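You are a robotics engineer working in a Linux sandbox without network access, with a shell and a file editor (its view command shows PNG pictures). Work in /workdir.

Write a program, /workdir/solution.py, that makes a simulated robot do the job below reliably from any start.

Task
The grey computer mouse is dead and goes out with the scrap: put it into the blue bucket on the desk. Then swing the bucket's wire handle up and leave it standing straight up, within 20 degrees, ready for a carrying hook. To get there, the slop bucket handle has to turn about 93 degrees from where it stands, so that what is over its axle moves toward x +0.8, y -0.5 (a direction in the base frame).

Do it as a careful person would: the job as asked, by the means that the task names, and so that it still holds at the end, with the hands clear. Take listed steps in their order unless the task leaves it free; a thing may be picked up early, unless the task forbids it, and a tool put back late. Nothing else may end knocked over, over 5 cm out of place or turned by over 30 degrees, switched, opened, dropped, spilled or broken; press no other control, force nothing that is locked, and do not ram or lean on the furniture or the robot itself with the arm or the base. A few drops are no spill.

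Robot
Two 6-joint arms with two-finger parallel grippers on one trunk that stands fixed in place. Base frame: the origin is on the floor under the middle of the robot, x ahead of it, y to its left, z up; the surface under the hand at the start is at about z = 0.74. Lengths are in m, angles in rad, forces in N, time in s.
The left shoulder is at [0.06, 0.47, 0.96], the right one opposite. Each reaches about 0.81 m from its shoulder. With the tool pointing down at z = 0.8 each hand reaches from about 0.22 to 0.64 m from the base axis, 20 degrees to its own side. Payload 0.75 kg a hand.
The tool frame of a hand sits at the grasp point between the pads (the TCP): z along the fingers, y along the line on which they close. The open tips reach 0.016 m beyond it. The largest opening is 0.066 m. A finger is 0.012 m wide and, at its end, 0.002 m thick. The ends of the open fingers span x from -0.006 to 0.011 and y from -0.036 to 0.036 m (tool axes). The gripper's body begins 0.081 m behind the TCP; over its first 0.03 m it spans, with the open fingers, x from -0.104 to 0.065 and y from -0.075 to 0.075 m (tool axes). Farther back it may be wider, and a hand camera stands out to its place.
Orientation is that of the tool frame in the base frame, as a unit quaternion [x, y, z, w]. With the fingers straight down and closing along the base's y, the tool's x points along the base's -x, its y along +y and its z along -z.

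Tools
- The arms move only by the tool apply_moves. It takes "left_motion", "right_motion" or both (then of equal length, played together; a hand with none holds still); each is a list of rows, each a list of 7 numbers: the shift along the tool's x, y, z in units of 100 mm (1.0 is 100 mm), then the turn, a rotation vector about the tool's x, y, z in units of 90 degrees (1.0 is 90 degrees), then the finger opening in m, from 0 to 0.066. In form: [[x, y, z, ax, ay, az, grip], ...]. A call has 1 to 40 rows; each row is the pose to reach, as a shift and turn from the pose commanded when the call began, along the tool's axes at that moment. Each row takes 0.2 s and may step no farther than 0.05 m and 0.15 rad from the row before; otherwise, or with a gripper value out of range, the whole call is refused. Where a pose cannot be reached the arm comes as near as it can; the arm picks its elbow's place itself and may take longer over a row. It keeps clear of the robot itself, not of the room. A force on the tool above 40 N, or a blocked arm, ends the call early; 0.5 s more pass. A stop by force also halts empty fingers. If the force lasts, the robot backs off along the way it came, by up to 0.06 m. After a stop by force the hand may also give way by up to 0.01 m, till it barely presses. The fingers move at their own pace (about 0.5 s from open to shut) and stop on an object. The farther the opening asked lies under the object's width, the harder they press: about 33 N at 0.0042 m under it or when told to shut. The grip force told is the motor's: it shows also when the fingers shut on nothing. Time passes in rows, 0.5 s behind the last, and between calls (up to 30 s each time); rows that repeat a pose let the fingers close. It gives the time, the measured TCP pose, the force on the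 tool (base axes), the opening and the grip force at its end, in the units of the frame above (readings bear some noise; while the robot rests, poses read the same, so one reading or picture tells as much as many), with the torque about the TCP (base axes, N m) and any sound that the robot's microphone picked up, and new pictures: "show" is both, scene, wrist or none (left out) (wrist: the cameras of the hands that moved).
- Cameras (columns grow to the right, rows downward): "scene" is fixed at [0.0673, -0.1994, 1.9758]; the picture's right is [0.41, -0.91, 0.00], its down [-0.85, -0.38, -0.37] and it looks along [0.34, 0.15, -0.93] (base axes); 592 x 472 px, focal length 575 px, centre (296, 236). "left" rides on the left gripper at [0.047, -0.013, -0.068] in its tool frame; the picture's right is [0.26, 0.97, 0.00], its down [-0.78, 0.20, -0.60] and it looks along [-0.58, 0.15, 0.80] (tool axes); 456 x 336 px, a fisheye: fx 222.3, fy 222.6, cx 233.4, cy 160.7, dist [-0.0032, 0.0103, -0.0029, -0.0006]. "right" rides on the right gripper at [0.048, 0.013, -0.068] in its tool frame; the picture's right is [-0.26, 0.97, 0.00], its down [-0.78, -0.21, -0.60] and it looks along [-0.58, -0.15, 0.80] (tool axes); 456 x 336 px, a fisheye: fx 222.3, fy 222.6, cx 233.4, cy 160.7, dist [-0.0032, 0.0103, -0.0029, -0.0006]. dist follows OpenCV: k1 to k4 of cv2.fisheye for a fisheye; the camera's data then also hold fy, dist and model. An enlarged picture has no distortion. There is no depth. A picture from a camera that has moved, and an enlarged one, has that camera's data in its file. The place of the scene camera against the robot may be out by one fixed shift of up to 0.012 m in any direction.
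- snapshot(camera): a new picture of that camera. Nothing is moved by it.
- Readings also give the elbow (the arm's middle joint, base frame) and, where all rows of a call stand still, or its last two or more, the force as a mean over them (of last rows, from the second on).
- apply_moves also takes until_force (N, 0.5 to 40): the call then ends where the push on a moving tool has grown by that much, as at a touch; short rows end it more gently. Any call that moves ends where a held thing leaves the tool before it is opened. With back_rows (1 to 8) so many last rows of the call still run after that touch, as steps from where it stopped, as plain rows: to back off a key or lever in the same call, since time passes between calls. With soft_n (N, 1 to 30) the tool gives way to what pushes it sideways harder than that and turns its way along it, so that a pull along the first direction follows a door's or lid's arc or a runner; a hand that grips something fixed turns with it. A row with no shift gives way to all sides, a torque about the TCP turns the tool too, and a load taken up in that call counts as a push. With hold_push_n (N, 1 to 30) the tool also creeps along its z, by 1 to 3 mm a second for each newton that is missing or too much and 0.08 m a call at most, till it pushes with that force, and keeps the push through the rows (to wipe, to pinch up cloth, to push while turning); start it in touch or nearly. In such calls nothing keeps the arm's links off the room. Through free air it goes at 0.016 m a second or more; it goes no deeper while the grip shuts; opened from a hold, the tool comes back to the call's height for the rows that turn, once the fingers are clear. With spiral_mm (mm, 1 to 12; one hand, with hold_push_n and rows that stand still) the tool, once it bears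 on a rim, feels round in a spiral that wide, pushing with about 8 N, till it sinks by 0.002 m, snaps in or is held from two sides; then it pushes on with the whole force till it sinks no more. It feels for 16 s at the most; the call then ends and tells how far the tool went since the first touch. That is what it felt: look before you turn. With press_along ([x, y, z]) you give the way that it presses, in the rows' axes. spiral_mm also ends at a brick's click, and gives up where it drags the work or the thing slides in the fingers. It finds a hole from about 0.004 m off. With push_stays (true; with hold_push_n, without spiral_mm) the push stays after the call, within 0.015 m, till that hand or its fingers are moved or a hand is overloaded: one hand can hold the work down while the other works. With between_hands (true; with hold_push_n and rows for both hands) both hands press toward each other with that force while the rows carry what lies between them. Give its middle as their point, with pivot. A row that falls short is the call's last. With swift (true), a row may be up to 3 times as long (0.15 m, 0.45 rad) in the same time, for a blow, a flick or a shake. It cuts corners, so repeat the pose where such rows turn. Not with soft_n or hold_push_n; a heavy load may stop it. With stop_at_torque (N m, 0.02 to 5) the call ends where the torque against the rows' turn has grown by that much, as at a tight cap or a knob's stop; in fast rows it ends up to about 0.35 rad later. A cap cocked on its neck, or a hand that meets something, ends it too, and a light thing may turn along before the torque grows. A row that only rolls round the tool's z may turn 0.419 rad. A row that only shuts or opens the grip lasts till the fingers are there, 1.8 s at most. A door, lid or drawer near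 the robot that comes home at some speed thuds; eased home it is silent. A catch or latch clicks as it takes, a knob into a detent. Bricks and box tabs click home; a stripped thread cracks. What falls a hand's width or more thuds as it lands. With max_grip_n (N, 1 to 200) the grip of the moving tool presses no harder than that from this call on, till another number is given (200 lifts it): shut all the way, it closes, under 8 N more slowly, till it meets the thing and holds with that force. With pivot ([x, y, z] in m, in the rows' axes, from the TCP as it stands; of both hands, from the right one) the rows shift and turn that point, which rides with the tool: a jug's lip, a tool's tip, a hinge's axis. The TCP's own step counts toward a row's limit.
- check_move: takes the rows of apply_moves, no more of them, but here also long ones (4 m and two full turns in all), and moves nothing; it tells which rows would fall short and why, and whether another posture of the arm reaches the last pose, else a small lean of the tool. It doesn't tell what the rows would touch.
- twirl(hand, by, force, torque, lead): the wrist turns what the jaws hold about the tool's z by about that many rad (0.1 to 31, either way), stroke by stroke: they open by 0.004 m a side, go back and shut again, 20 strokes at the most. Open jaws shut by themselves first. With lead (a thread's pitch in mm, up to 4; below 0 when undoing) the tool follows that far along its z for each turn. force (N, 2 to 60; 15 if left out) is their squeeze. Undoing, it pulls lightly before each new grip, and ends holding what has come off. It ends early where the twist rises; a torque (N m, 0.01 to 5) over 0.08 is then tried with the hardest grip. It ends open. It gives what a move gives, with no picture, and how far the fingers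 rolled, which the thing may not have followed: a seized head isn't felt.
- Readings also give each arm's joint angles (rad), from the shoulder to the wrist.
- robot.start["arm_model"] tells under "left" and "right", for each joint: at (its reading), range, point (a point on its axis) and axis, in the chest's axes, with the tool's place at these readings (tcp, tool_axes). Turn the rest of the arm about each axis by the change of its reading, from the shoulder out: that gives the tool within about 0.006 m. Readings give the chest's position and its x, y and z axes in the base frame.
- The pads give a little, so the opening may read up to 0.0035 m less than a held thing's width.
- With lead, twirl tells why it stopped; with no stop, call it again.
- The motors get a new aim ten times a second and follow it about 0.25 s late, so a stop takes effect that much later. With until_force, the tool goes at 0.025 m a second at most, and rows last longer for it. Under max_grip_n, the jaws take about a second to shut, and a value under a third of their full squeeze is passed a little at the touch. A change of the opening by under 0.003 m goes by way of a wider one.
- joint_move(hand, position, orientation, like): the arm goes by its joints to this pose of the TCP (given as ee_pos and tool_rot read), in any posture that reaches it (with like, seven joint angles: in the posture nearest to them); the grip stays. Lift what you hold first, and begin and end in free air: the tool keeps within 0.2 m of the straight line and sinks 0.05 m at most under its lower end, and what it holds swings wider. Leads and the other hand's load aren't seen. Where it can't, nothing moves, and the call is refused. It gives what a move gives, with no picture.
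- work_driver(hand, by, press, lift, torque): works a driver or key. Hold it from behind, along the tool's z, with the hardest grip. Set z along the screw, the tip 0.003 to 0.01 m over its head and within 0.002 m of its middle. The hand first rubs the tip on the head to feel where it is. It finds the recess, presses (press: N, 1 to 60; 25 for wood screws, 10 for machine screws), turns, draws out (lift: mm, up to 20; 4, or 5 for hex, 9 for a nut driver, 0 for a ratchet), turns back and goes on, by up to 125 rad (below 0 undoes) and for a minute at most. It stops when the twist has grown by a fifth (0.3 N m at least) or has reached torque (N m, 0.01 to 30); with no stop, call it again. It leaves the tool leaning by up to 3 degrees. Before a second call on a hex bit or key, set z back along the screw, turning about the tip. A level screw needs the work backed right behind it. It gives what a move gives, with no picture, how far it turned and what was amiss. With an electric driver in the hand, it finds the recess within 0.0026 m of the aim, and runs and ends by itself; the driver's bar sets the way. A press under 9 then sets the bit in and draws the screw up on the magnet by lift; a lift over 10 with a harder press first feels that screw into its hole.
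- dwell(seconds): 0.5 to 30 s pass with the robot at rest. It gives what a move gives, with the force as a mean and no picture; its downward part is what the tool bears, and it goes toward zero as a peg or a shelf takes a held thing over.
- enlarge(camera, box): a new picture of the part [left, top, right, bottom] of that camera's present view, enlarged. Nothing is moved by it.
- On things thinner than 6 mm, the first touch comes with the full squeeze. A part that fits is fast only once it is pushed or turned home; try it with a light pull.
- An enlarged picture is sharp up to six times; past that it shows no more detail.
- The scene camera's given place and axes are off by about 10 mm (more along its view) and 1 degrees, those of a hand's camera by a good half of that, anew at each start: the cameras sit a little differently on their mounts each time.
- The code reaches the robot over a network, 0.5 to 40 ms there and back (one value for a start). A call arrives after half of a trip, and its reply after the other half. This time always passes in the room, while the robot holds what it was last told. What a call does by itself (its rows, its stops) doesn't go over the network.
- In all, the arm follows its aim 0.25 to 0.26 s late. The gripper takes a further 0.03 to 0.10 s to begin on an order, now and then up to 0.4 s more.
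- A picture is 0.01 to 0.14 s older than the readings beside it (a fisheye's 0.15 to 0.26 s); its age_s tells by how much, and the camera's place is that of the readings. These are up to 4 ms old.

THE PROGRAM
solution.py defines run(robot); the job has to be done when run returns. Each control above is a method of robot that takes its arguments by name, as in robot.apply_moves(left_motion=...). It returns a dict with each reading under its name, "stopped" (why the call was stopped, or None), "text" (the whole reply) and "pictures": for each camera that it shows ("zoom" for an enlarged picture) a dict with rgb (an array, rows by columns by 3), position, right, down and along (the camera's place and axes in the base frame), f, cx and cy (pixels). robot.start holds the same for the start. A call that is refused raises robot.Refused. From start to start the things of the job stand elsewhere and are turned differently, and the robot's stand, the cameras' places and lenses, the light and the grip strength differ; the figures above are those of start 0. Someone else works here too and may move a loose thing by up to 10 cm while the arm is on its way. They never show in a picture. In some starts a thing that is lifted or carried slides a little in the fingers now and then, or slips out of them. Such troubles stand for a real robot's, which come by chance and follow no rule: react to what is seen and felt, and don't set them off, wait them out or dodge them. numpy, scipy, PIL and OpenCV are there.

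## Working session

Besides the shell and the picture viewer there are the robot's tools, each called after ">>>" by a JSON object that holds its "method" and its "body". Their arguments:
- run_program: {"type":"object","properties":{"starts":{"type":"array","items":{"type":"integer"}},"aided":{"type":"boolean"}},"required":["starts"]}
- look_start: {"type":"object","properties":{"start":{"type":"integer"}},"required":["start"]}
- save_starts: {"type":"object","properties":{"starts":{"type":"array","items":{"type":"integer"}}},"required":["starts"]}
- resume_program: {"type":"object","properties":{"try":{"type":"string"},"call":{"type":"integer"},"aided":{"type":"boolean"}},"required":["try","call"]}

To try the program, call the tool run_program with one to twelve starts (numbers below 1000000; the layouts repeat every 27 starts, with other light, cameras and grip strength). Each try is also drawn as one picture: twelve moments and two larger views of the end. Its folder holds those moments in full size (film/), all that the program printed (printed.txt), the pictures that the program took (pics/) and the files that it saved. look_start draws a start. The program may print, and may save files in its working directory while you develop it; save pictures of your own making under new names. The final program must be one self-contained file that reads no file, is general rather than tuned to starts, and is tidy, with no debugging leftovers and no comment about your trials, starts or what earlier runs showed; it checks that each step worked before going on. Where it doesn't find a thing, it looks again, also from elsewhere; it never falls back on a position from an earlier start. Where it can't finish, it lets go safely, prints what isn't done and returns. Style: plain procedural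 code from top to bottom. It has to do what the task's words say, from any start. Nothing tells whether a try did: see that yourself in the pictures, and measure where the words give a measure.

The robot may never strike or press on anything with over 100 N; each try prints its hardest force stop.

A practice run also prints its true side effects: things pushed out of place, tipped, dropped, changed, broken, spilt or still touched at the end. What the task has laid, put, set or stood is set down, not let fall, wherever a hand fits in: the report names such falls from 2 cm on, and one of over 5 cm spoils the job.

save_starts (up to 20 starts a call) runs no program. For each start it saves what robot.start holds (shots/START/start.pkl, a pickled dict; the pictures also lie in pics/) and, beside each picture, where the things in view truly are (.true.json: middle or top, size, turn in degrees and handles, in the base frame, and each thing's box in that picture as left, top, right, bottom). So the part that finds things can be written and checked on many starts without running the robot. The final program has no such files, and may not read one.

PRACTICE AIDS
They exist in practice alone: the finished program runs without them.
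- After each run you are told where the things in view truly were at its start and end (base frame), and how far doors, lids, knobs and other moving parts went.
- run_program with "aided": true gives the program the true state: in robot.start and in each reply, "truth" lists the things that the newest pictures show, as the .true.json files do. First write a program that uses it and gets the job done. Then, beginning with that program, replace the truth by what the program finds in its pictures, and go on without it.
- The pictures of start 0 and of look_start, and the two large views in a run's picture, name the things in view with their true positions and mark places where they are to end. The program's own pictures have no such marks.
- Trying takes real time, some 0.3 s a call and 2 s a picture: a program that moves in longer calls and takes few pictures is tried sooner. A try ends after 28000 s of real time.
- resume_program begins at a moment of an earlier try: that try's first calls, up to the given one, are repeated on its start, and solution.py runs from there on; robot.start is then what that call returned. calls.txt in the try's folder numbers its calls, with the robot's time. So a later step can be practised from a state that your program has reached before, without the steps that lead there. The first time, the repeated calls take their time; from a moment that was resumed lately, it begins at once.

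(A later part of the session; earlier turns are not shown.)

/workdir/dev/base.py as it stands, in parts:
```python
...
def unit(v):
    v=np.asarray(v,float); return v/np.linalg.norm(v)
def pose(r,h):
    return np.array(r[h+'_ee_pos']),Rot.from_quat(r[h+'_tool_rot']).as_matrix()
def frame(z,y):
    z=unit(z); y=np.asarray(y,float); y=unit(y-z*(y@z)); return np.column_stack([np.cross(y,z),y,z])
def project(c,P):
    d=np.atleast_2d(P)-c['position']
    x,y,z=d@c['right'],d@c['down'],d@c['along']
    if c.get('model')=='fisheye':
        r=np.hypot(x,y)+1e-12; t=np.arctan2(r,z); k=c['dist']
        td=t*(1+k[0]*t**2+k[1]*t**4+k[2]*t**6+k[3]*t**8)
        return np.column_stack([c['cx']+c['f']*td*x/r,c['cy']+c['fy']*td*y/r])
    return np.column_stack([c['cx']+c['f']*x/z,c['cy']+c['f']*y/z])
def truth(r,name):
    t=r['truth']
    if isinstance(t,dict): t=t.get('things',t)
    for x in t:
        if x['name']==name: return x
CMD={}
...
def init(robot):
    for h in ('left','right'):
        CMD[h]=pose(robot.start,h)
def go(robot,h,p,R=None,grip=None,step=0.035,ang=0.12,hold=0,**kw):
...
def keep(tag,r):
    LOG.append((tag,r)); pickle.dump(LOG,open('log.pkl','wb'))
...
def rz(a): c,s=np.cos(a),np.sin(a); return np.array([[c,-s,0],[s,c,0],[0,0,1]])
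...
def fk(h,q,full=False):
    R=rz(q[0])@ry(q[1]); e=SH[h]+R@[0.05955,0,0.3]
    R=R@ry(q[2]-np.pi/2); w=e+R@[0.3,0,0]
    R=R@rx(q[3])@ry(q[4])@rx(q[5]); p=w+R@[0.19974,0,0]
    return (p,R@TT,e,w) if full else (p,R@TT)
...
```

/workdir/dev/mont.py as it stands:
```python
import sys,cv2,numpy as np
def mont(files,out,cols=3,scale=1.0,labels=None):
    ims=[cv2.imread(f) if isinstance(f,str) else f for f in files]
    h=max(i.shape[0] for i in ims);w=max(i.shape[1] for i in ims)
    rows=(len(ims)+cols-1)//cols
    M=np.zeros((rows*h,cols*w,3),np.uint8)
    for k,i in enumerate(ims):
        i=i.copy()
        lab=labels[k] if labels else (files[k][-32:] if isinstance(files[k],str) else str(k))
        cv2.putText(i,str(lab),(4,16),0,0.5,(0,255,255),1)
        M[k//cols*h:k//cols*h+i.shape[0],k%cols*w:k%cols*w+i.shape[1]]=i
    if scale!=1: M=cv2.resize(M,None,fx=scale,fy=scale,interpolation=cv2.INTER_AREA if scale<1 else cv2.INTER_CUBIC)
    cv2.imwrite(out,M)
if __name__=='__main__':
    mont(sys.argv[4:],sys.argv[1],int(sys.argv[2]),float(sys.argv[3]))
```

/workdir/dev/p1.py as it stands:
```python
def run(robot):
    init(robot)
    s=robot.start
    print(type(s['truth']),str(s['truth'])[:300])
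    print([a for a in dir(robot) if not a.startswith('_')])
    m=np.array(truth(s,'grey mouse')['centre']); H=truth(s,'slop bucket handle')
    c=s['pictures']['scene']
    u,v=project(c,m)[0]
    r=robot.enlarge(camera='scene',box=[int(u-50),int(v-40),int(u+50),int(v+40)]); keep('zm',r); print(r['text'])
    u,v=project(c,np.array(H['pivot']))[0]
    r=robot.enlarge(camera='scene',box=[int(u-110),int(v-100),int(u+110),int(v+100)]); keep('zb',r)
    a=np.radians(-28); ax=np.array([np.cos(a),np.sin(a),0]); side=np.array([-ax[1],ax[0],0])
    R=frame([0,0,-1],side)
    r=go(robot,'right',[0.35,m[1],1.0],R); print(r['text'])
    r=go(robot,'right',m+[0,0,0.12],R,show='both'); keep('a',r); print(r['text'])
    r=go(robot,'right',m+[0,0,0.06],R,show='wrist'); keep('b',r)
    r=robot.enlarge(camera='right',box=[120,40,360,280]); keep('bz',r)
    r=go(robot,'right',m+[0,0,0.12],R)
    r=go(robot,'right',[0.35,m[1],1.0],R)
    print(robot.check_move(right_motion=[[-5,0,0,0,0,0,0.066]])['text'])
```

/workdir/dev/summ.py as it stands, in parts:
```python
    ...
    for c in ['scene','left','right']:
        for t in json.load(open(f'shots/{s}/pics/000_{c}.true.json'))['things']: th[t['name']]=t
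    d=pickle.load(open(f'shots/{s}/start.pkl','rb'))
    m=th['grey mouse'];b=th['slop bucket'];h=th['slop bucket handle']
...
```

```bash
cd /workdir; python3 -c "
import pickle,numpy as np,sys
sys.path.insert(0,'dev')
from base import *
np.set_printoptions(linewidth=200,suppress=True)
D=pickle.load(open('runs/004_start2/D.pkl','rb'))
pq=None
for i in range(0,len(D),2):
    t,ti,qc,q,c,m,F=D[i]; q2=D[i+1][3]; m2=D[i+1][5]
    pf,Rf=fk('right',q2)
    print(c[0].round(3),'dqc',None if pq is None else ((qc-pq)*1000).round().astype(int),'e',((q2-qc)*1000).round().astype(int),'settle',int(np.abs(q2-q).max()*1000),'perr',((m2[0]-c[0])*1000).round().astype(int),'fk',((pf-m2[0])*1000).round().astype(int))
    pq=qc
"
```

```text
[ 0.35 -0.3   0.9 ] dqc None e [-5 -6 -4 -2 11 -1] settle 4 perr [ 1 -2  4] fk [0 0 0]
[ 0.35 -0.3   0.94] dqc [  0 -62 -72   0 134   0] e [-5 28  2 -2  4 -1] settle 2 perr [ -1  -3 -10] fk [0 0 0]
[ 0.35 -0.3   0.9 ] dqc [   0   62   72    0 -134    0] e [-3 -2 -8 -2  9 -1] settle 3 perr [ 2 -1  3] fk [0 0 0]
[ 0.35  -0.3    0.905] dqc [ 0 -9 -8  0 17  0] e [-3  6  0 -2  2 -1] settle 0 perr [ 1 -2 -2] fk [0 0 0]
[ 0.35 -0.3   0.91] dqc [ 0 -8 -8  0 17  0] e [-3 15  5 -2  2 -1] settle 2 perr [-2 -3 -6] fk [0 0 0]
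[ 0.35  -0.3    0.915] dqc [ 0 -8 -9  0 17  0] e [-3 23  4 -3  3 -1] settle 2 perr [-2 -3 -9] fk [0 0 0]
[ 0.35 -0.3   0.92] dqc [ 0 -8 -9  0 17  0] e [-3 24  8 -3  0 -1] settle 2 perr [ -3  -3 -10] fk [0 0 0]
[ 0.35 -0.3   0.93] dqc [  0 -15 -18   0  33   0] e [-3 25  8 -3  0  1] settle 2 perr [ -2  -3 -10] fk [ 0  0 -1]
[ 0.35 -0.3   0.94] dqc [  0 -14 -20   0  33   0] e [-1 25  6 -3  1  1] settle 2 perr [ -2  -3 -10] fk [0 0 0]
[ 0.35  -0.3    0.935] dqc [  0   7  10   0 -17   0] e [-1 18 -4 -3  4  1] settle 0 perr [ 0 -1 -5] fk [0 0 0]
[ 0.35 -0.3   0.93] dqc [  0   7  10   0 -17   0] e [-1 11 -5 -3  7  2] settle 1 perr [ 0 -1 -2] fk [0 0 0]
[ 0.35 -0.3   0.92] dqc [  0  15  18   0 -33   0] e [-1 -4 -3 -3  5  2] settle 0 perr [ 1 -1  2] fk [0 0 0]
[ 0.35 -0.3   0.91] dqc [  0  16  17   0 -33   0] e [-1 -6 -6 -3  7  2] settle 2 perr [1 0 4] fk [0 0 0]
[ 0.35 -0.3   0.9 ] dqc [  0  17  16   0 -34   0] e [ 1 -6 -4 -3  5  2] settle 2 perr [1 0 3] fk [0 0 0]
[ 0.357 -0.312  0.877] dqc [ 11 132 -80 -94 101 -67] e [-2 -2  1 -2  4  0] settle 5 perr [ 0 -1  1] fk [0 0 0]
[ 0.355 -0.289  0.902] dqc [-82 -96  35 279 -68  52] e [ 4 30 -8 -8 10 -1] settle 3 perr [-1  0 -8] fk [0 0 0]
[ 0.368 -0.323  0.911] dqc [   8   45  -98 -225  172  -45] e [ 1 -3  5 -4 -2  9] settle 4 perr [-1 -2  0] fk [0 1 0]
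[ 0.34  -0.304  0.876] dqc [ 110   -6  143  -38 -174  105] e [-2  3 -7 -5  1 -4] settle 2 perr [3 0 1] fk [0 0 0]
[ 0.356 -0.306  0.925] dqc [-162 -111  -37  252   46 -284] e [  3  28   2 -12   0   6] settle 2 perr [ -2  -2 -10] fk [0 0 0]
[ 0.359 -0.306  0.882] dqc [  50   73   65  -96 -163  186] e [ -5  -7  -3   0   4 -14] settle 2 perr [ 2 -1  3] fk [-1  0  0]
[ 0.349 -0.281  0.922] dqc [ 127  -17 -133 -101  216  178] e [ 0 10  9 -9  0  4] settle 7 perr [-2 -3 -6] fk [0 0 0]
[ 0.355 -0.308  0.895] dqc [-132  -77  211  118 -298 -290] e [ 6 22  1 -4  2  5] settle 11 perr [-3  0 -8] fk [0 0 0]
[ 0.329 -0.283  0.914] dqc [ 141   93 -198  -84  364  364] e [  3 -12  14  -7  -6   5] settle 2 perr [-3 -2  1] fk [0 0 0]
[ 0.342 -0.317  0.898] dqc [-126 -141  242   36 -353 -148] e [ 3 18 -1 -5  7  3] settle 7 perr [-2 -1 -6] fk [0 0 0]
[ 0.5  -0.25  0.86] dqc [ -11  626 -813  -45  301 -118] e [ 0 -4  8 -7 -1  7] settle 8 perr [-1 -2  0] fk [0 0 0]
[ 0.5  -0.25  0.9 ] dqc [  0 -49 -57   0 106   0] e [ 0 38  9 -7 -3  7] settle 2 perr [ -4  -3 -21] fk [0 0 0]
[ 0.5  -0.25  0.86] dqc [   0   49   57    0 -106    0] e [ 0 -4 -1 -7  5  7] settle 2 perr [ 0 -1  3] fk [0 0 0]
[ 0.5   -0.25   0.865] dqc [ 0 -7 -6  0 13  0] e [ 0  3  3 -7  2  7] settle 2 perr [-1 -2 -2] fk [0 0 0]
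[ 0.5  -0.25  0.87] dqc [ 0 -7 -6  0 13  0] e [ 0  9  5 -7  1  7] settle 2 perr [-2 -2 -6] fk [0 0 0]
[ 0.5   -0.25   0.875] dqc [ 0 -6 -7  0 13  0] e [ 0 16  8 -7 -1  7] settle 2 perr [ -2  -2 -10] fk [-1  0  0]
[ 0.5  -0.25  0.88] dqc [ 0 -6 -7  0 13  0] e [ 0 22  6 -7  0  7] settle 2 perr [ -3  -2 -12] fk [0 0 0]
[ 0.5  -0.25  0.89] dqc [  0 -12 -15   0  27   0] e [ 0 34  9 -7 -2  7] settle 0 perr [ -4  -3 -18] fk [ 0  0 -1]
[ 0.5  -0.25  0.9 ] dqc [  0 -11 -16   0  27   0] e [ 0 38  7 -7 -1  7] settle 2 perr [ -4  -3 -21] fk [0 0 0]
[ 0.5   -0.25   0.895] dqc [  0   5   8   0 -14   0] e [ 0 30 -1 -7  7  7] settle 2 perr [ -3  -2 -15] fk [0 0 0]
[ 0.5  -0.25  0.89] dqc [  0   6   8   0 -13   0] e [ 0 25 -5 -7  7  7] settle 2 perr [ -1  -2 -10] fk [0 0 0]
[ 0.5  -0.25  0.88] dqc [  0  12  15   0 -27   0] e [ 0 13 -5 -7  7  7] settle 3 perr [-1 -1 -5] fk [0 0 0]
[ 0.5  -0.25  0.87] dqc [  0  13  14   0 -26   0] e [ 0  0 -7 -7  5  5] settle 2 perr [ 1 -1  2] fk [0 0 0]
[ 0.5  -0.25  0.86] dqc [  0  13  12   0 -26   0] e [  0  -1 -10  -7   8   5] settle 2 perr [2 0 3] fk [0 0 1]
[ 0.495 -0.265  0.84 ] dqc [ -23  -42  152   -3 -175  -73] e [ 4 38 -5 -4  7  7] settle 5 perr [ -5  -1 -17] fk [0 0 0]
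[ 0.485 -0.228  0.853] dqc [ 112  102 -231  -87  285   64] e [-5 -1  6 -1 -3 -4] settle 8 perr [ 0 -3 -1] fk [0 0 0]
[ 0.497 -0.227  0.86 ] dqc [-44  -5 -20  85 -24 -92] e [  2   4  -1 -11   9   6] settle 4 perr [-2 -2 -2] fk [0 0 0]
[ 0.522 -0.252  0.873] dqc [-70   0 -47   8  13  -9] e [ 1  6  6 -3  1 -2] settle 4 perr [-2 -1 -4] fk [0 0 0]
[ 0.496 -0.238  0.871] dqc [  21 -160  300   83 -306   -5] e [-3 33  5 -8  3  1] settle 6 perr [ -4  -5 -18] fk [0 0 0]
[ 0.521 -0.227  0.836] dqc [ -33  312 -439   71  385 -101] e [ 1 -5 10 -6 -2  4] settle 4 perr [-1 -2  0] fk [0 0 0]
[ 0.482 -0.226  0.879] dqc [  63 -281  346  -68 -218  287] e [ -7  39  -4   2   4 -11] settle 7 perr [ -1  -4 -18] fk [0 0 1]
[ 0.515 -0.229  0.848] dqc [  -4  154 -164  -85   43 -180] e [-3 -1  7 -4  0 -1] settle 4 perr [-1 -2 -1] fk [0 0 0]
[ 0.477 -0.238  0.866] dqc [ 54 -45  28 -84 173 353] e [ 0 39 -5 -2  1 -5] settle 4 perr [ -2  -2 -17] fk [0 0 0]
[ 0.513 -0.249  0.881] dqc [ -63   97 -229   21  152  -92] e [ 3  3 -5 -7  7  0] settle 5 perr [0 0 0] fk [0 0 0]
```

```bash
cd /workdir; cat > dev/p3.py <<'E'
def look(robot,h,tag,box=None):
    robot.dwell(seconds=0.5)
    r=robot.snapshot(camera=h); keep(tag,r)
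    if box: keep(tag+'z',robot.enlarge(camera=h,box=box))
    return r
def run(robot):
    init(robot)
    s=robot.start
    m=np.array(truth(s,'grey mouse')['centre']); H=truth(s,'slop bucket handle')
    g=np.array(H['handles'][0]); c=np.array(H['pivot']); u=unit((g-c)*[1,1,0]); t=np.cross([0,0,1],u)
    # mouse from behind-side
    h='right'
    go(robot,h,[0.38,-0.36,0.95])
    for az,d in ((-28,0.13),(15,0.11),(55,0.10)):
        a=np.radians(az); f=np.array([np.cos(a),np.sin(a),0]); side=np.array([-f[1],f[0],0])
        R=frame(f*np.sin(0.6)+[0,0,-np.cos(0.6)],side)
        go(robot,h,m-f*d+[0,0,0.05],R); go(robot,h,m-f*(d-0.03)+[0,0,0.012],R); look(robot,h,'m%d'%az,[110,70,370,270])
        go(robot,h,m-f*d+[0,0,0.08],R)
    go(robot,h,[0.3,-0.3,1.05],frame([0,0,-1],[0,1,0]))
    go(robot,h,[0.33,-0.15,1.1],frame([0.2,1,-0.8],[-1,0,0])); look(robot,h,'room')
    h='left'
    R=frame(-u*np.sin(0.9)+[0,0,-np.cos(0.9)],-t)
    go(robot,h,g+u*0.1+[0,0,0.08],R);go(robot,h,g+u*0.05+[0,0,-0.005],R); look(robot,h,'h1',[110,70,370,270])
    u2=rz(-0.9)@u; t2=np.cross([0,0,1],u2)
    f=unit(t2*0.8-u2*0.6)
    R=frame(f*np.sin(0.9)+[0,0,-np.cos(0.9)],np.cross([0,0,1],f))
    go(robot,h,c+u2*0.22+[0,0,0.03],R);go(robot,h,c+rz(0.25)@u2*0.19+[0,0,-0.02],R); look(robot,h,'h2',[110,70,370,270])
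    go(robot,h,[0.35,0.4,1.15],frame([0,0,-1],[0,1,0]))
    go(robot,h,[0.38,0.15,1.08],frame([0,0,-1],[0,1,0])); look(robot,'right','g1',[80,40,400,320])
    go(robot,h,[0.38,0.15,1.08],frame([0,0,-1],[1,0,0])); look(robot,'right','g2',[80,40,400,320])
    print('\n'*2500)
E
cat dev/base.py dev/p3.py > solution.py
```

```text
(no output)
```

>>> {"method": "run_program", "body": {"starts": [2], "aided": true}}

```text
start 2: the program ran to its end; ended at 43 s after 42 calls; force stops 2, the hardest at 59 N; side effects: none; picture: runs/005_start2/film.png
truly, at the start (base frame, m): grey mouse middle [0.542, -0.302, 0.762], turned -118.0 degrees; slop bucket middle [0.46, 0.124, 0.872], turned -166.0 degrees; slop bucket handle middle [0.429, 0.253, 0.978], turned to 93.0 degrees (shut 93.0, open -93.0); grey headphones middle [0.52, -0.585, 1.121], turned -90.0 degrees; computer music button middle [0.376, 0.569, 0.788], slid to -0.0 (shut 0.0, open 0.003); white memory card middle [0.29, 0.51, 0.759], turned -90.0 degrees; blue memory card middle [0.21, 0.51, 0.759], turned -90.0 degrees; memory card rack middle [0.25, 0.51, 0.747], turned -90.0 degrees; computer middle [0.45, 0.61, 0.785], turned -90.0 degrees
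truly, at the end (base frame, m): grey mouse middle [0.542, -0.302, 0.762], turned -118.0 degrees; slop bucket middle [0.46, 0.124, 0.872], turned -166.0 degrees; slop bucket handle middle [0.429, 0.253, 0.978], turned to 93.0 degrees (shut 93.0, open -93.0); mouse mat middle [0.475, -0.2, 0.741], turned -180.0 degrees; mirror desk clock middle [0.682, -0.516, 0.76], turned -90.0 degrees; remote control pod middle [0.697, -0.525, 0.848], turned -110.0 degrees; grey headphones middle [0.52, -0.585, 1.121], turned -90.0 degrees; curved monitor power switch middle [0.822, -0.13, 0.885], turned to 24.0 degrees (shut 0.0, open 24.0); channel one fader middle [0.492, -0.755, 0.802], slid to -0.0 (shut 0.0, open 0.055)
truly, parts that move: slop bucket handle turns from 93 (shut) to -93 (open) degrees: 93 at the start, 93 to 93 on the way, 93 at the end; computer music button slides from 0 (shut) to 3 (open) mm: -0 at the start, -0 to -0 on the way, -0 at the end; channel one fader slides from 0 (shut) to 55 (open) mm: -0 at the start, -0 to -0 on the way, -0 at the end; curved monitor power switch turns from 0 (shut) to 24 (open) degrees: 24 at the start, 24 to 24 on the way, 24 at the end; channel one pan knob turns from 0 (shut) to 240 (open) degrees: 120 at the start, 120 to 120 on the way, 120 at the end
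```

```bash
cd /workdir; grep -v '^$' runs/005_start2/printed.txt | cut -c1-150; P=runs/005_start2/pics; python3 dev/mont.py dev/m1.png 3 1.2 $(ls $P/*zoom.png) $(ls $P/*right.png | sed -n '5,6p')
```

```text
right cmd [ 0.38 -0.36  0.95] err mm [ 0.3 -2.2  6.7] deg [ 0.1 -0.5  0. ] F [1.9, -0.4, 5.3] w 0.0659 0.2 q [0.325, -0.01, 0.0, 1.936, -0.002, 1.215,
right cmd [ 0.4272 -0.241   0.812 ] err mm [-0.5 -3.4  0.6] deg [-0.1  0.2 -0.1] F [-7.6, -9.2, 4.1] w 0.0659 0.0 q [0.805, 0.461, 0.0, 1.953, -0.892,
right cmd [ 0.4537 -0.2551  0.774 ] err mm [-2.5 -2.3  1. ] deg [-0.4  0.1  0.1] F [-8.0, -6.8, 6.1] w 0.0659 0.0 q [0.74, 0.579, 0.0, 1.913, -0.99, 0
right cmd [ 0.4272 -0.241   0.842 ] err mm [  0.8  -3.2 -13.6] deg [-1.3  0.8  0.1] F [9.3, 7.2, -8.2] w 0.0659 0.0 q [0.806, 0.435, 0.0, 1.927, -0.84
right cmd [ 0.4357 -0.3305  0.812 ] err mm [-1.   1.  -8.4] deg [-0.4  1.2 -0.5] F [9.8, 6.4, -8.9] w 0.0659 0.2 q [0.4, 0.286, 0.0, 2.33, -2.101, 0.0
right cmd [ 0.4647 -0.3227  0.774 ] err mm [-0.8 -0.6  1. ] deg [-0.1  0.6  0.3] F [-8.4, -3.2, 6.8] w 0.0659 0.0 q [0.377, 0.435, 0.0, 2.227, -2.62, 
right cmd [ 0.4357 -0.3305  0.842 ] err mm [ -1.5  -1.4 -10.2] deg [-1.   0.7  0.6] F [9.7, 1.2, -6.2] w 0.0659 0.0 q [0.391, 0.192, 0.0, 2.33, -1.075
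right cmd [ 0.4846 -0.3839  0.812 ] err mm [-49.6  49.5  19.5] deg [ -1.3   0.4 -37.9] F [4.7, 2.3, -4.1] w 0.0659 0.1 q [0.374, 0.192, 0.0, 2.33, -0.
right cmd [ 0.5018 -0.3593  0.774 ] err mm [-32.8  36.   33.3] deg [  0.1  -0.  -38.5] F [0.4, -3.5, 2.2] w 0.0659 0.1 q [0.363, 0.342, 0.0, 2.217, -1
right cmd [ 0.4846 -0.3839  0.842 ] err mm [-25.4  56.4 -36.8] deg [ -1.    0.5 -38. ] F [11.0, 4.5, -8.2] w 0.0659 0.1 q [0.363, 0.326, 0.0, 2.246, -
right cmd [ 0.3  -0.3   1.05] err mm [ 158.   -26.9 -243.4] deg [  4.9 -33.1  16.3] F [11.6, 4.9, -8.9] w 0.0659 0.1 q [0.363, 0.321, 0.0, 2.248, -1.7
right cmd [ 0.33 -0.15  1.1 ] err mm [ 128.  -176.6 -292.2] deg [-11.4  16.5 -66.1] F [11.0, 3.8, -7.9] w 0.0659 0.1 q [0.365, 0.318, 0.0, 2.248, -1.7
left cmd [0.4011 0.3631 1.057 ] err mm [1.1 0.4 3.6] deg [ 0.5 -0.7  0.3] F [1.3, -1.9, 4.9] w 0.0659 0.0 q [-0.145, -0.143, 0.0, 1.984, 0.929, 1.316,
left cmd [0.413  0.3145 0.972 ] err mm [2.1 0.7 2.9] deg [ 0.2 -0.3 -0.2] F [-0.5, 1.6, 3.4] w 0.0659 0.0 q [0.009, 0.012, 0.0, 2.121, 1.061, 1.049, -
STOPPED stopped in row 10 (left hand): the force on the tool passed its limit at 50 N (the readings are from after the stop); the commanded pose is no
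left cmd [0.5946 0.298  1.015 ] err mm [-99.1  15.3 -21.9] deg [ 0.2  0.5 54.6] F [12.6, 2.6, 6.8] w 0.0659 0.1 q [0.058, 0.668, 0.0, 1.044, 0.775, 1.
STOPPED stopped in row 2 (left hand): the force on the tool passed its limit at 59 N (the readings are from after the stop); the commanded pose is now
left cmd [0.5354 0.2984 0.965 ] err mm [-42.2  28.6  30.1] deg [ 1.9  1.1 47.6] F [-1.7, 8.2, 6.8] w 0.0659 0.1 q [0.058, 0.738, 0.0, 0.909, 0.731, 2.
left cmd [0.35 0.4  1.15] err mm [ -7.1 -25.5  -8.1] deg [ 0.  -0.1  5.3] F [-1.0, 0.4, -9.7] w 0.0659 0.0 q [0.326, -0.169, 0.0, 1.485, -0.002, 1.826
left cmd [0.38 0.15 1.08] err mm [ 15.2 -19.    0.1] deg [ 0.1 -1.4  5.5] F [-16.2, 17.8, -14.0] w 0.0659 0.0 q [0.799, 0.447, 0.0, 0.871, -0.021, 1.8
left cmd [0.38 0.15 1.08] err mm [ 16.9 -21.8  -0.9] deg [ 0.3 -1.3  6. ] F [3.9, -3.6, 4.5] w 0.0659 0.1 q [0.801, 0.466, 0.0, 0.843, -0.021, 1.822, 
```

View /workdir/dev/m1.png

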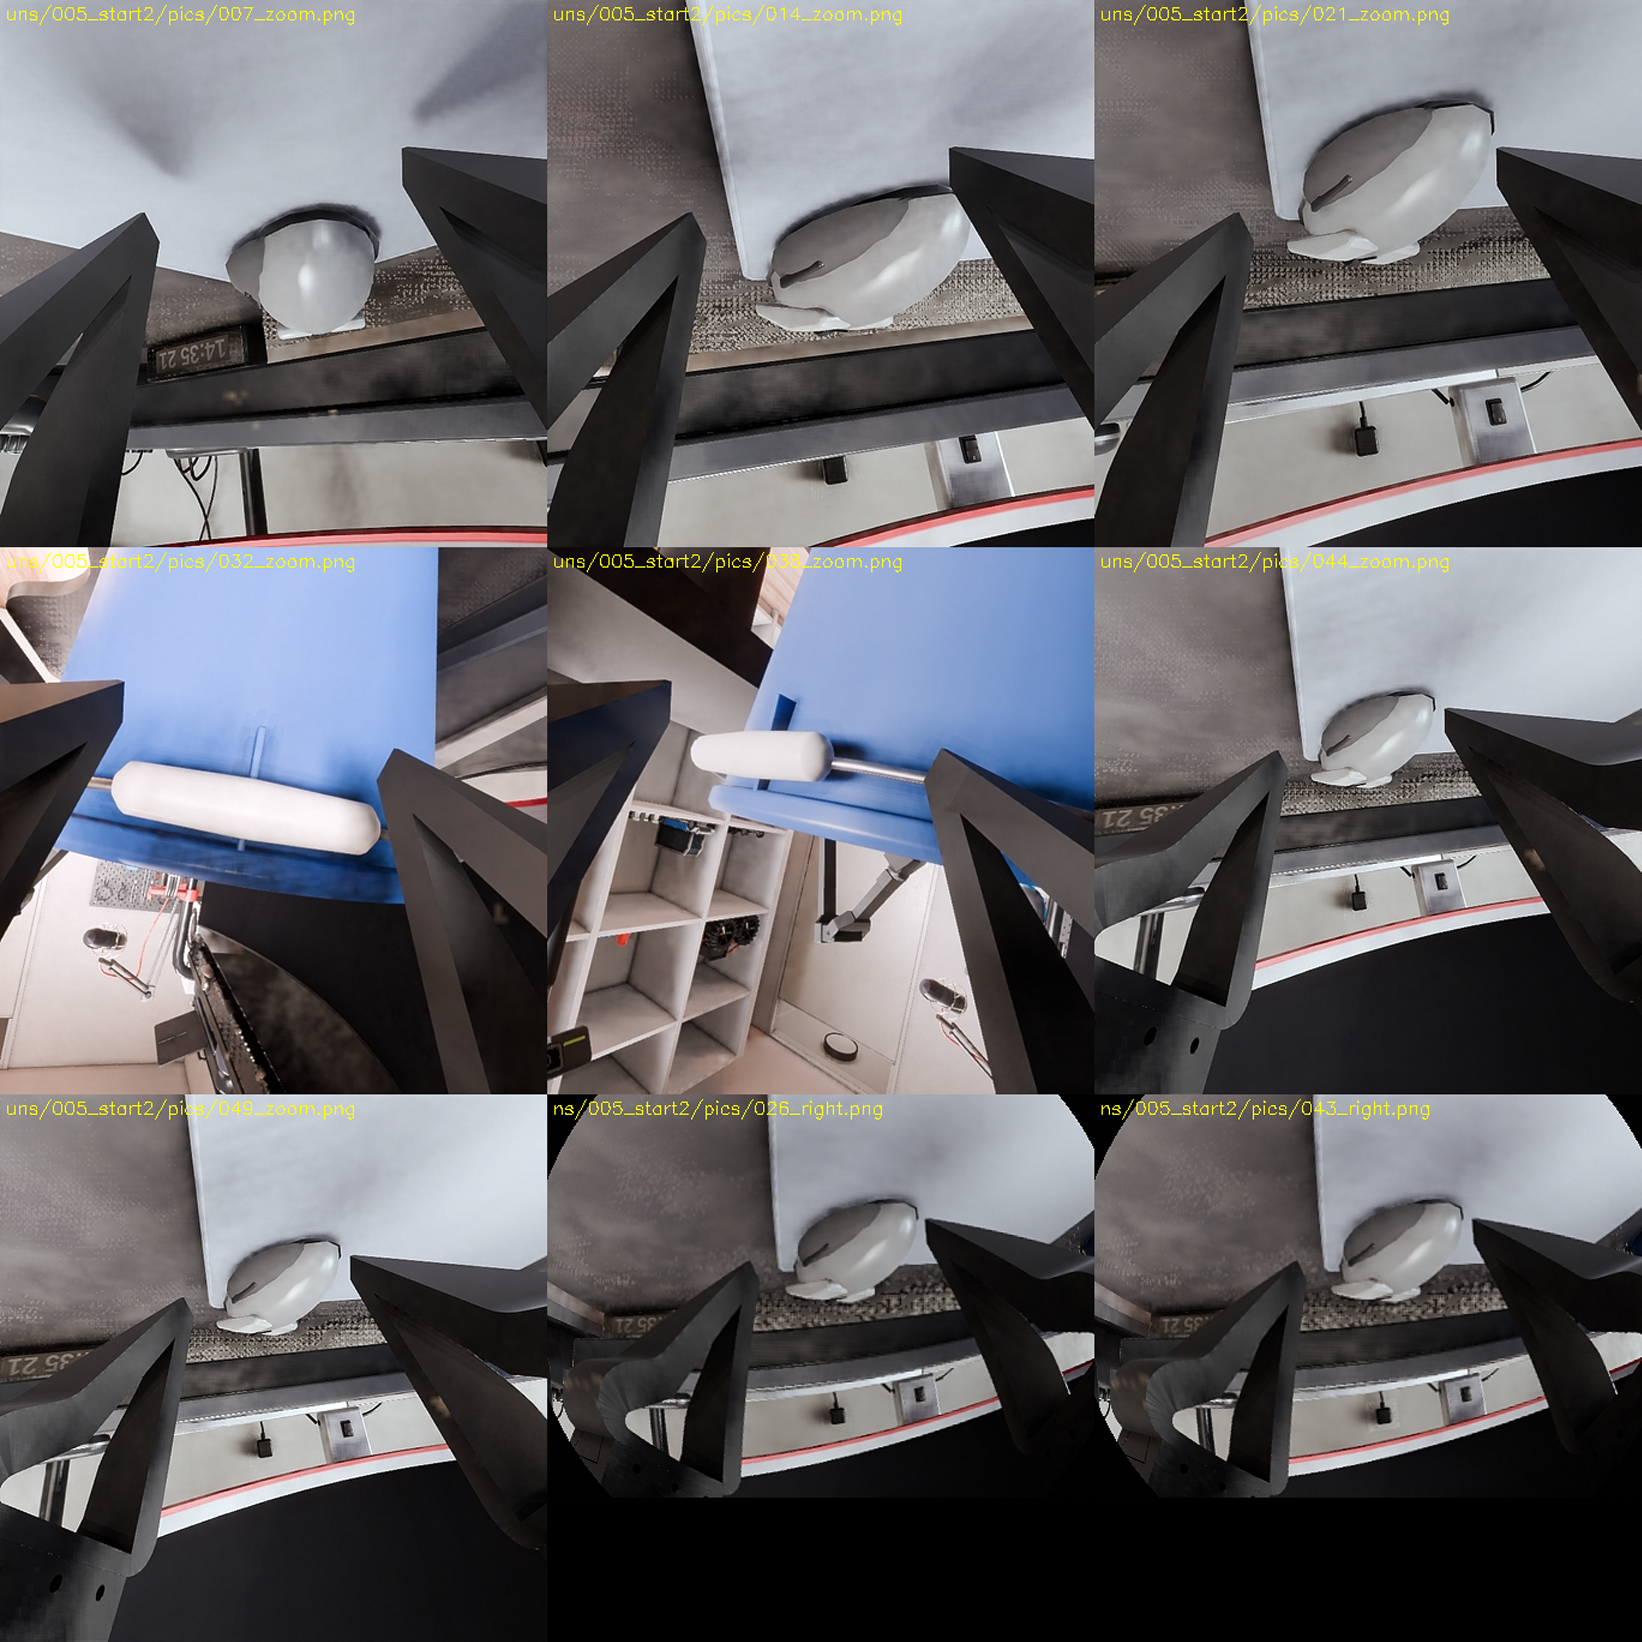

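```bash
cd /workdir; grep STOPPED runs/005_start2/printed.txt
cat > dev/ortho.py <<'E'
import pickle,json,sys,numpy as np,cv2
sys.path.insert(0,'dev')
from base import project
def load(s):
    d=pickle.load(open(f'shots/{s}/start.pkl','rb')); th={}
    for c in ['left','right','scene']:
        for t in json.load(open(f'shots/{s}/pics/000_{c}.true.json'))['things']: th[t['name']]=t
    return d,th
def ortho(c,z,x0,x1,y0,y1,res,off=(0,0),grid=0.1):
    X,Y=np.meshgrid(np.arange(x1,x0,-res),np.arange(y1,y0,-res),indexing='ij')
    uv=project(c,np.stack([X+off[0],Y+off[1],X*0+z],-1).reshape(-1,3)).reshape(*X.shape,2).astype(np.float32)
    im=cv2.remap(np.ascontiguousarray(c['rgb'][...,::-1]),uv[...,0],uv[...,1],cv2.INTER_LINEAR)
    im=(255*(im/255)**0.7).astype(np.uint8)
    if grid:
        for x in np.arange(np.ceil(x0/grid)*grid,x1,grid):
            for y in np.arange(np.ceil(y0/grid)*grid,y1,grid):
                cv2.drawMarker(im,(int(round((y1-y)/res)),int(round((x1-x)/res))),(0,255,0),0,5)
            cv2.putText(im,'%.2f'%x,(0,int((x1-x)/res)+4),0,0.35,(0,255,255))
        for y in np.arange(np.ceil(y0/grid)*grid,y1,grid): cv2.putText(im,'%.2f'%y,(int((y1-y)/res)-14,im.shape[0]-4),0,0.35,(0,255,255))
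    return im
if __name__=='__main__':
    from mont import mont
    ims=[];lab=[]
    for z in (0.74,0.84,0.9,1.36):
        st=[]
        for s in range(40):
            d,th=load(s); off=np.array(th['grey headphones']['centre'][:2])-[0.52,-0.685]
            im=ortho(d['pictures']['scene'],z,0,1.0,-0.9,0.75,0.002,off,grid=0).astype(np.float32); im[im.sum(2)==0]=np.nan; st.append(im.astype(np.float16))
        st=np.array(st); im=np.concatenate([np.nan_to_num(np.nanmedian(st[:,k:k+50].astype(np.float32),0)).astype(np.uint8) for k in range(0,500,50)])
        for x in np.arange(0,1,0.1):
            for y in np.arange(-0.9,0.75,0.1):
                cv2.drawMarker(im,(int(round((0.75-y)/0.002)),int(round((1-x)/0.002))),(0,255,0),0,5)
                cv2.putText(im,'%.1f'%y,(int((0.75-y)/0.002)-14,495),0,0.35,(0,255,255))
            cv2.putText(im,'%.1f'%x,(0,int((1-x)/0.002)+4),0,0.35,(0,255,255))
        ims.append(im);lab.append(z)
    mont(ims,'dev/m1.png',2,1,lab)
E
python3 dev/ortho.py 2>/dev/null
```

```text
STOPPED stopped in row 10 (left hand): the force on the tool passed its limit at 50 N (the readings are from after the stop); the commanded pose is now the measured one
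STOPPED stopped in row 2 (left hand): the force on the tool passed its limit at 59 N (the readings are from after the stop); the commanded pose is now the measured one
```

View /workdir/dev/m1.png

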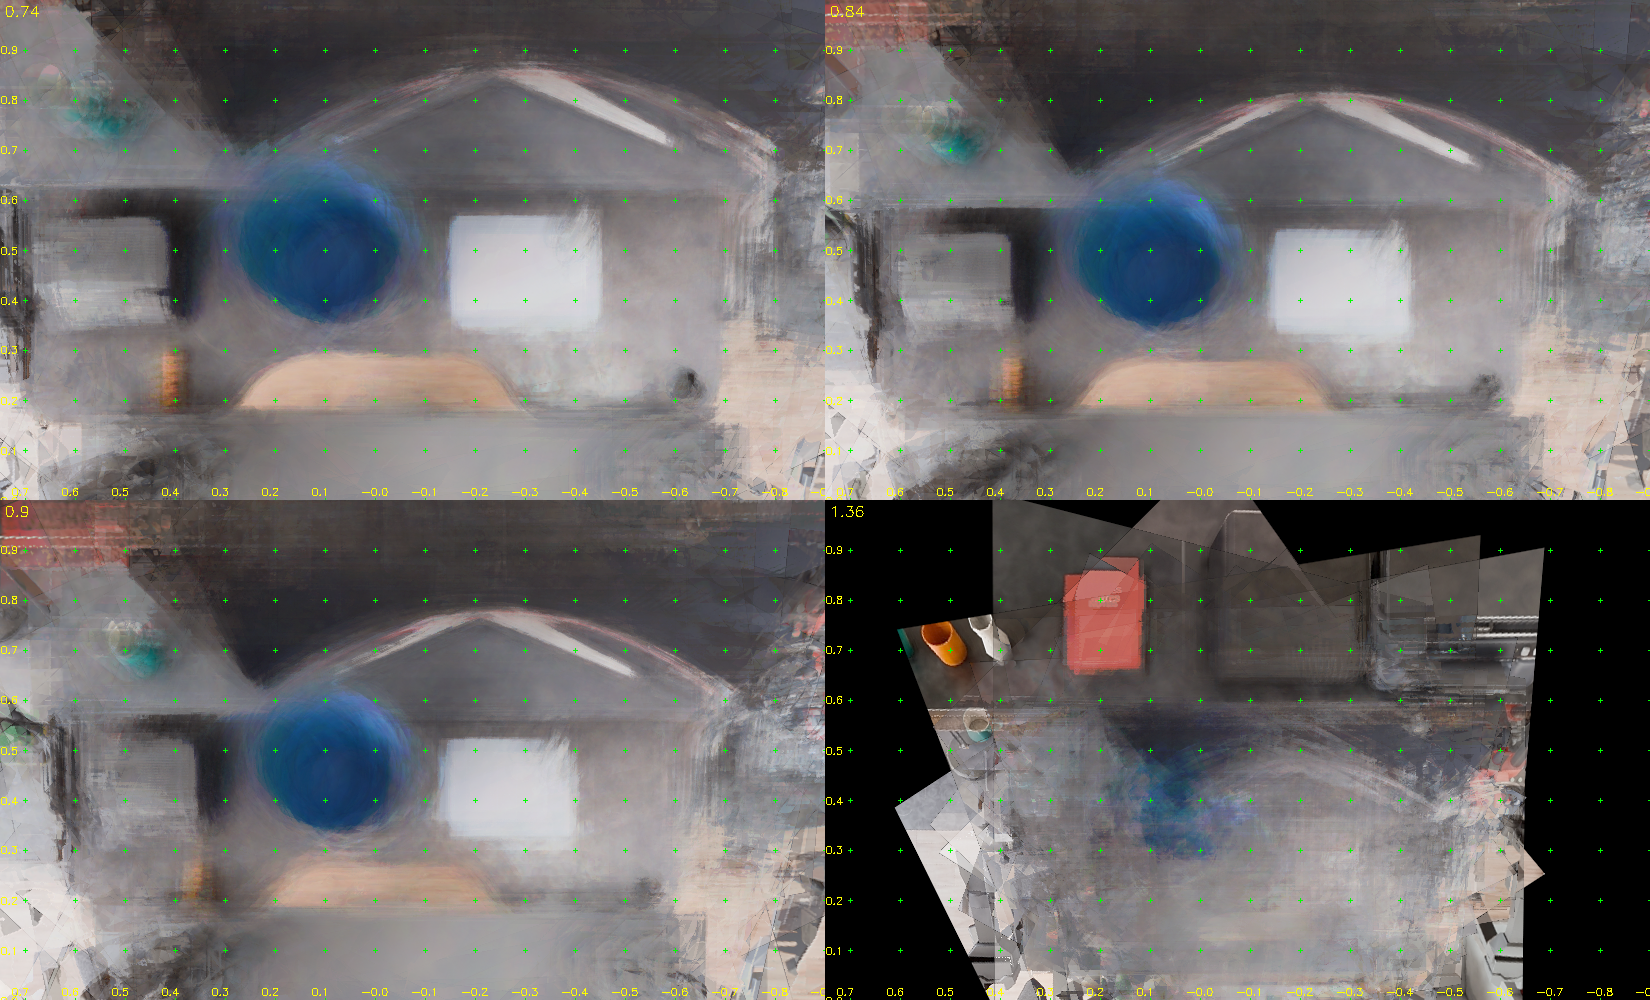

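```bash
cd /workdir; cat > dev/calib.py <<'E'
import sys; sys.path.insert(0,'dev')
from ortho import *
from base import *
from scipy.optimize import least_squares
import itertools
def corners(t):
    R=rz(np.radians(t['yaw'])); s=np.array(t['size'])/2
    if t.get('tilt',0)==90: s=s[[0,2,1]]
    return np.array(t['centre'])+np.array(list(itertools.product([-1,1],repeat=3)))*s@R.T
def moved(c,x):
    c=dict(c); R=Rot.from_rotvec(x[3:6]).as_matrix(); c['position']=c['position']+x[:3]
    for k in ('right','down','along'): c[k]=R@c[k]
    return c
def boxres(c,things):
    out=[];H,W=c['rgb'].shape[:2]
    for t in things:
        if 'box' not in t: continue
        b=np.array(t['box'],float)
        ok=np.array([b[0]>0,b[1]>0,b[2]<W-1,b[3]<H-1])
        if 'size' in t:
            uv=project(c,corners(t)); e=np.r_[uv.min(0),uv.max(0)]-b
            out.append((t['name'],e*ok))
        elif 'button' in t['name']:
            e=project(c,np.array(t['centre']))[0]-(b[:2]+b[2:])/2; out.append((t['name'],np.r_[e,e]*ok.all()))
    return out
if __name__=='__main__':
  for s in (0,5,7):
    d,th=load(s)
    for cam in ('scene','left'):
        things=json.load(open(f'shots/{s}/pics/000_{cam}.true.json'))['things']
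        print(s,cam,[(n[-12:],e.round().astype(int).tolist()) for n,e in boxres(d['pictures'][cam],things) if 'y card' not in n or 'rack' in n])
E
python3 dev/calib.py
```

```text
0 scene [('grey mouse', [5, -4, 23, 14]), ('slop bucket', [-10, -22, 44, 40]), ('music button', [17, -1, 17, -1]), ('ackup button', [17, 0, 17, 0]), ('write button', [18, -1, 18, -1]), ('power button', [18, -1, 18, -1]), ('computer', [5, -5, 17, 1]), ('ry card rack', [15, -1, 16, -2])]
0 left [('slop bucket', [0, 0, 11, 25]), ('music button', [-5, 4, -5, 4]), ('ackup button', [-5, 3, -5, 3]), ('write button', [-4, 3, -4, 3]), ('computer', [-7, 2, 3, 8]), ('ry card rack', [-6, 0, -5, 2])]
5 scene [('grey mouse', [0, -10, 14, 6]), ('slop bucket', [-15, -25, 28, 15]), ('ry card rack', [5, -5, 6, -4]), ('computer', [5, 0, 9, -4])]
5 left [('slop bucket', [0, 0, 17, 38]), ('music button', [20, 2, 20, 2]), ('ry card rack', [19, 0, 14, 3]), ('computer', [20, 1, 29, 7])]
7 scene [('grey mouse', [0, -13, 11, -1]), ('slop bucket', [-15, -21, 24, 25]), ('y headphones', [-11, -17, 0, 63]), ('music button', [7, -3, 7, -3]), ('ackup button', [7, -3, 7, -3]), ('write button', [7, -2, 7, -2]), ('ry card rack', [7, -4, 7, -3]), ('power button', [7, -3, 7, -3]), ('computer', [-4, -7, 6, -2])]
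7 left [('slop bucket', [0, 0, 1, 40]), ('music button', [-6, 2, -6, 2]), ('ackup button', [-7, 1, -7, 1]), ('ry card rack', [-10, 0, -15, 2]), ('computer', [-4, 2, 2, 4])]
```

```bash
cd /workdir; cat > dev/o2.py <<'E'
import sys; sys.path.insert(0,'dev')
from calib import *
from mont import mont
def truecam(s):
    d,th=load(s); c=d['pictures']['scene']
    things=[t for t in json.load(open(f'shots/{s}/pics/000_scene.true.json'))['things'] if any(k in t['name'] for k in ('mouse','button','rack'))]
    b=th['slop bucket']; a=np.linspace(0,2*np.pi,60); C=np.array(b['centre'][:2])
    ring=lambda r,z: np.column_stack([C[0]+r*np.cos(a),C[1]+r*np.sin(a),a*0+z])
    P=np.r_[ring(0.137,1.002),ring(0.1,0.74)]
    def f(x):
        cc=moved(c,x); r=[(e[:2]+e[2:])/2 for n,e in boxres(cc,things)]
        uv=project(cc,P)
        if 'box' in b: r.append(np.r_[uv.min(0),uv.max(0)]-b['box'])
        return np.r_[np.concatenate(r),x[:3]/0.008,x[3:]/0.015]
    x=least_squares(f,np.zeros(6),loss='soft_l1',x_scale=0.01).x
    return moved(c,x),x,th
if __name__=='__main__':
    cams=[truecam(s) for s in range(40)]
    X=np.array([c[1] for c in cams]); print(X.mean(0),X.std(0))
    ims=[];lab=[]
    for z in (0.74,0.84,0.92,1.36):
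        st=[]
        for c,x,th in cams:
            off=np.array(th['grey headphones']['centre'][:2])-[0.52,-0.685]
            im=ortho(c,z,0,1.0,-0.9,0.75,0.002,off,grid=0).astype(np.float32); im[im.sum(2)==0]=np.nan; st.append(im.astype(np.float16))
        st=np.array(st); im=np.concatenate([np.nan_to_num(np.nanmedian(st[:,k:k+50].astype(np.float32),0)).astype(np.uint8) for k in range(0,500,50)])
        for x in np.arange(0,1,0.1):
            for y in np.arange(-0.9,0.75,0.1):
                cv2.drawMarker(im,(int(round((0.75-y)/0.002)),int(round((1-x)/0.002))),(0,255,0),0,5)
                cv2.putText(im,'%.1f'%y,(int((0.75-y)/0.002)-14,495),0,0.35,(0,255,255))
            cv2.putText(im,'%.1f'%x,(0,int((1-x)/0.002)+4),0,0.35,(0,255,255))
        ims.append(im);lab.append(z)
    mont(ims,'dev/m1.png',2,1,lab)
E
python3 dev/o2.py 2>/dev/null
```

```text
[ 0.00134628  0.00347456 -0.00221676 -0.00438863 -0.00174898 -0.00136061] [0.00356469 0.00593532 0.01128905 0.00982334 0.00873632 0.01007868]
```

View /workdir/dev/m1.png

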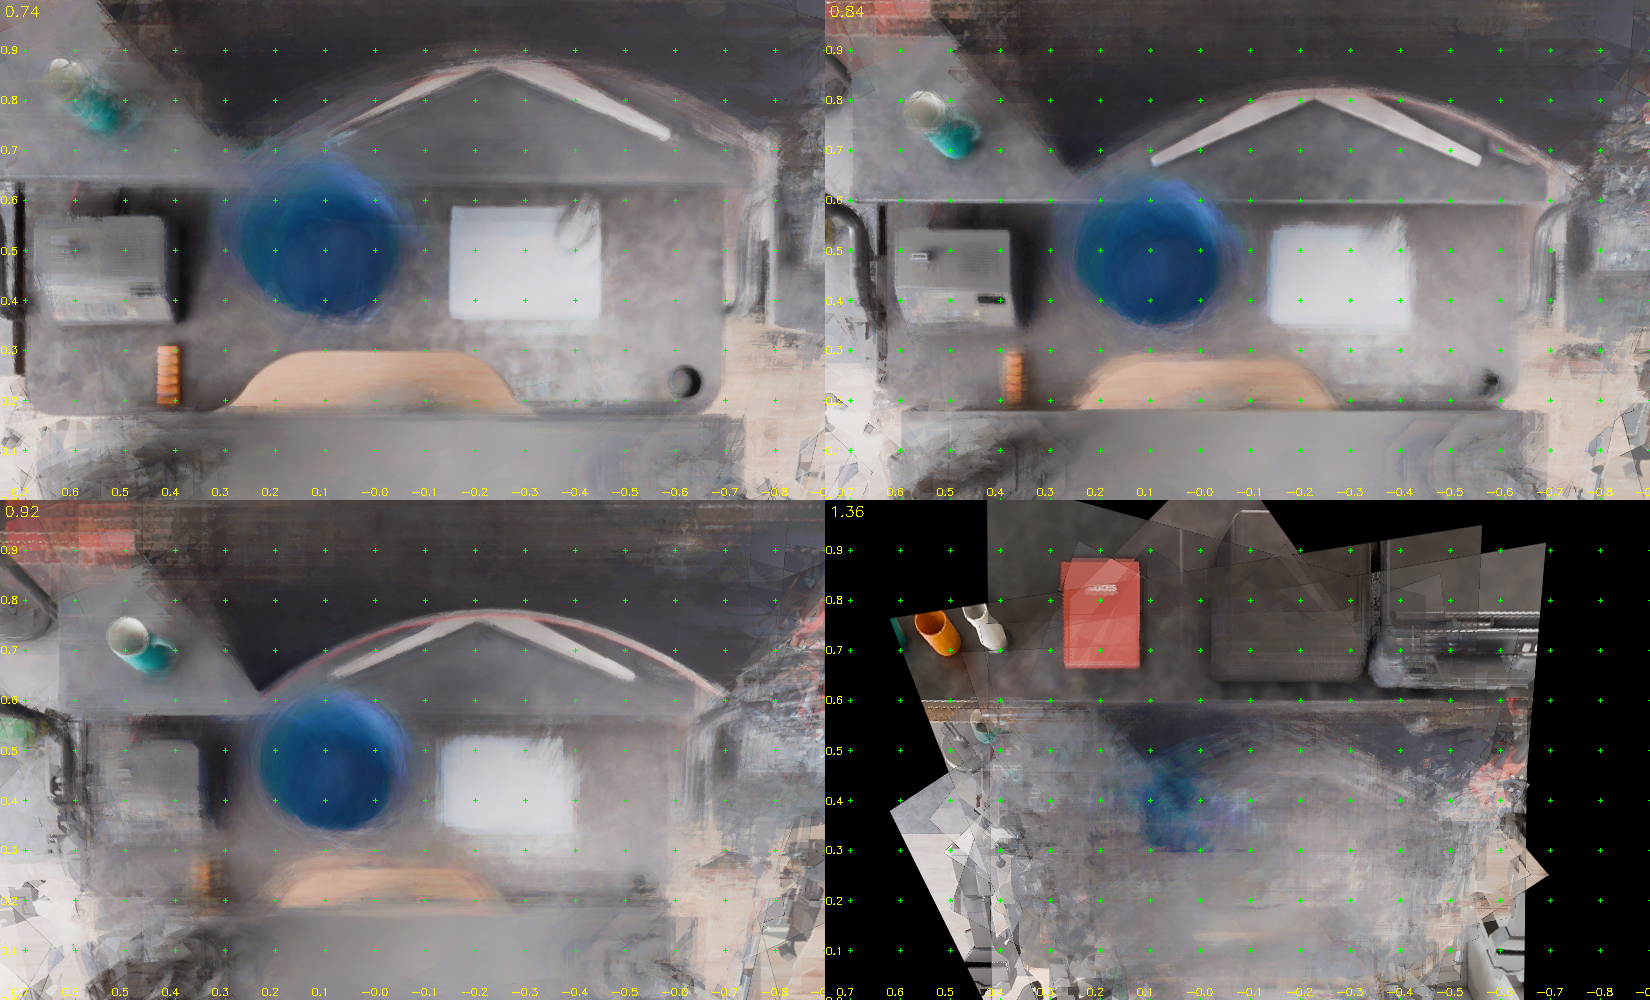

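```bash
cd /workdir
cat > dev/p4.py <<'E'
def settle(robot,h,p,R,n=4,**kw):
    p=np.array(p,float); pc=p.copy()
    r=go(robot,h,pc,R,hold=1,**kw)
    for k in range(n):
        e=p-pose(r,h)[0]
        if np.abs(e).max()<0.002: break
        pc=pc+e; r=go(robot,h,pc,R,hold=1)
    return r
def tr(robot,name,cam='right'):
    r=robot.snapshot(camera=cam); keep('s',r); return truth(r,name)
def run(robot):
    init(robot)
    s=robot.start
    t=truth(s,'grey mouse')
    h='right'
    go(robot,h,[0.40,-0.30,0.95])
    for sx,z in ((0.045,0.766),(0.035,0.766),(0.025,0.766),(0.035,0.78),(0.02,0.78),(0.0,0.777),(-0.035,0.766)):
        m=np.array(t['centre']); a=np.radians(t['yaw']+90); f=np.array([np.cos(a),np.sin(a),0]); side=np.array([-f[1],f[0],0])
        R=frame([0,0,-1],side)
        p=m+f*sx+side*0.004; p[2]=z
        go(robot,h,p+[0,0,0.08],R,grip=0.066)
        settle(robot,h,p+[0,0,0.04],R)
        r=settle(robot,h,p,R,n=1); t0=tr(robot,'grey mouse')
        r=go(robot,h,*CMD[h],grip=0.0,hold=4); t1=tr(robot,'grey mouse'); w1=r[h+'_grip_width']; c=CMD[h]; p1=pose(r,h)[0]
        r=go(robot,h,c[0]+[0,0,0.05],R,step=0.015,hold=5); t2=tr(robot,'grey mouse'); w2=r[h+'_grip_width']
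        print('RES',sx,z,'tcp',p1,'w',w1,w2,r[h+'_gripper_force'],[(x['centre'],x['yaw'],x['tilt']) for x in (t0,t1,t2)])
        go(robot,h,*c,step=0.015); go(robot,h,*c,grip=0.066,hold=3)
        go(robot,h,c[0]+[0,0,0.09],R); t=tr(robot,'grey mouse')
    print('\n'*2500)
E
cat dev/base.py dev/p4.py > solution.py
```

```text
(no output)
```

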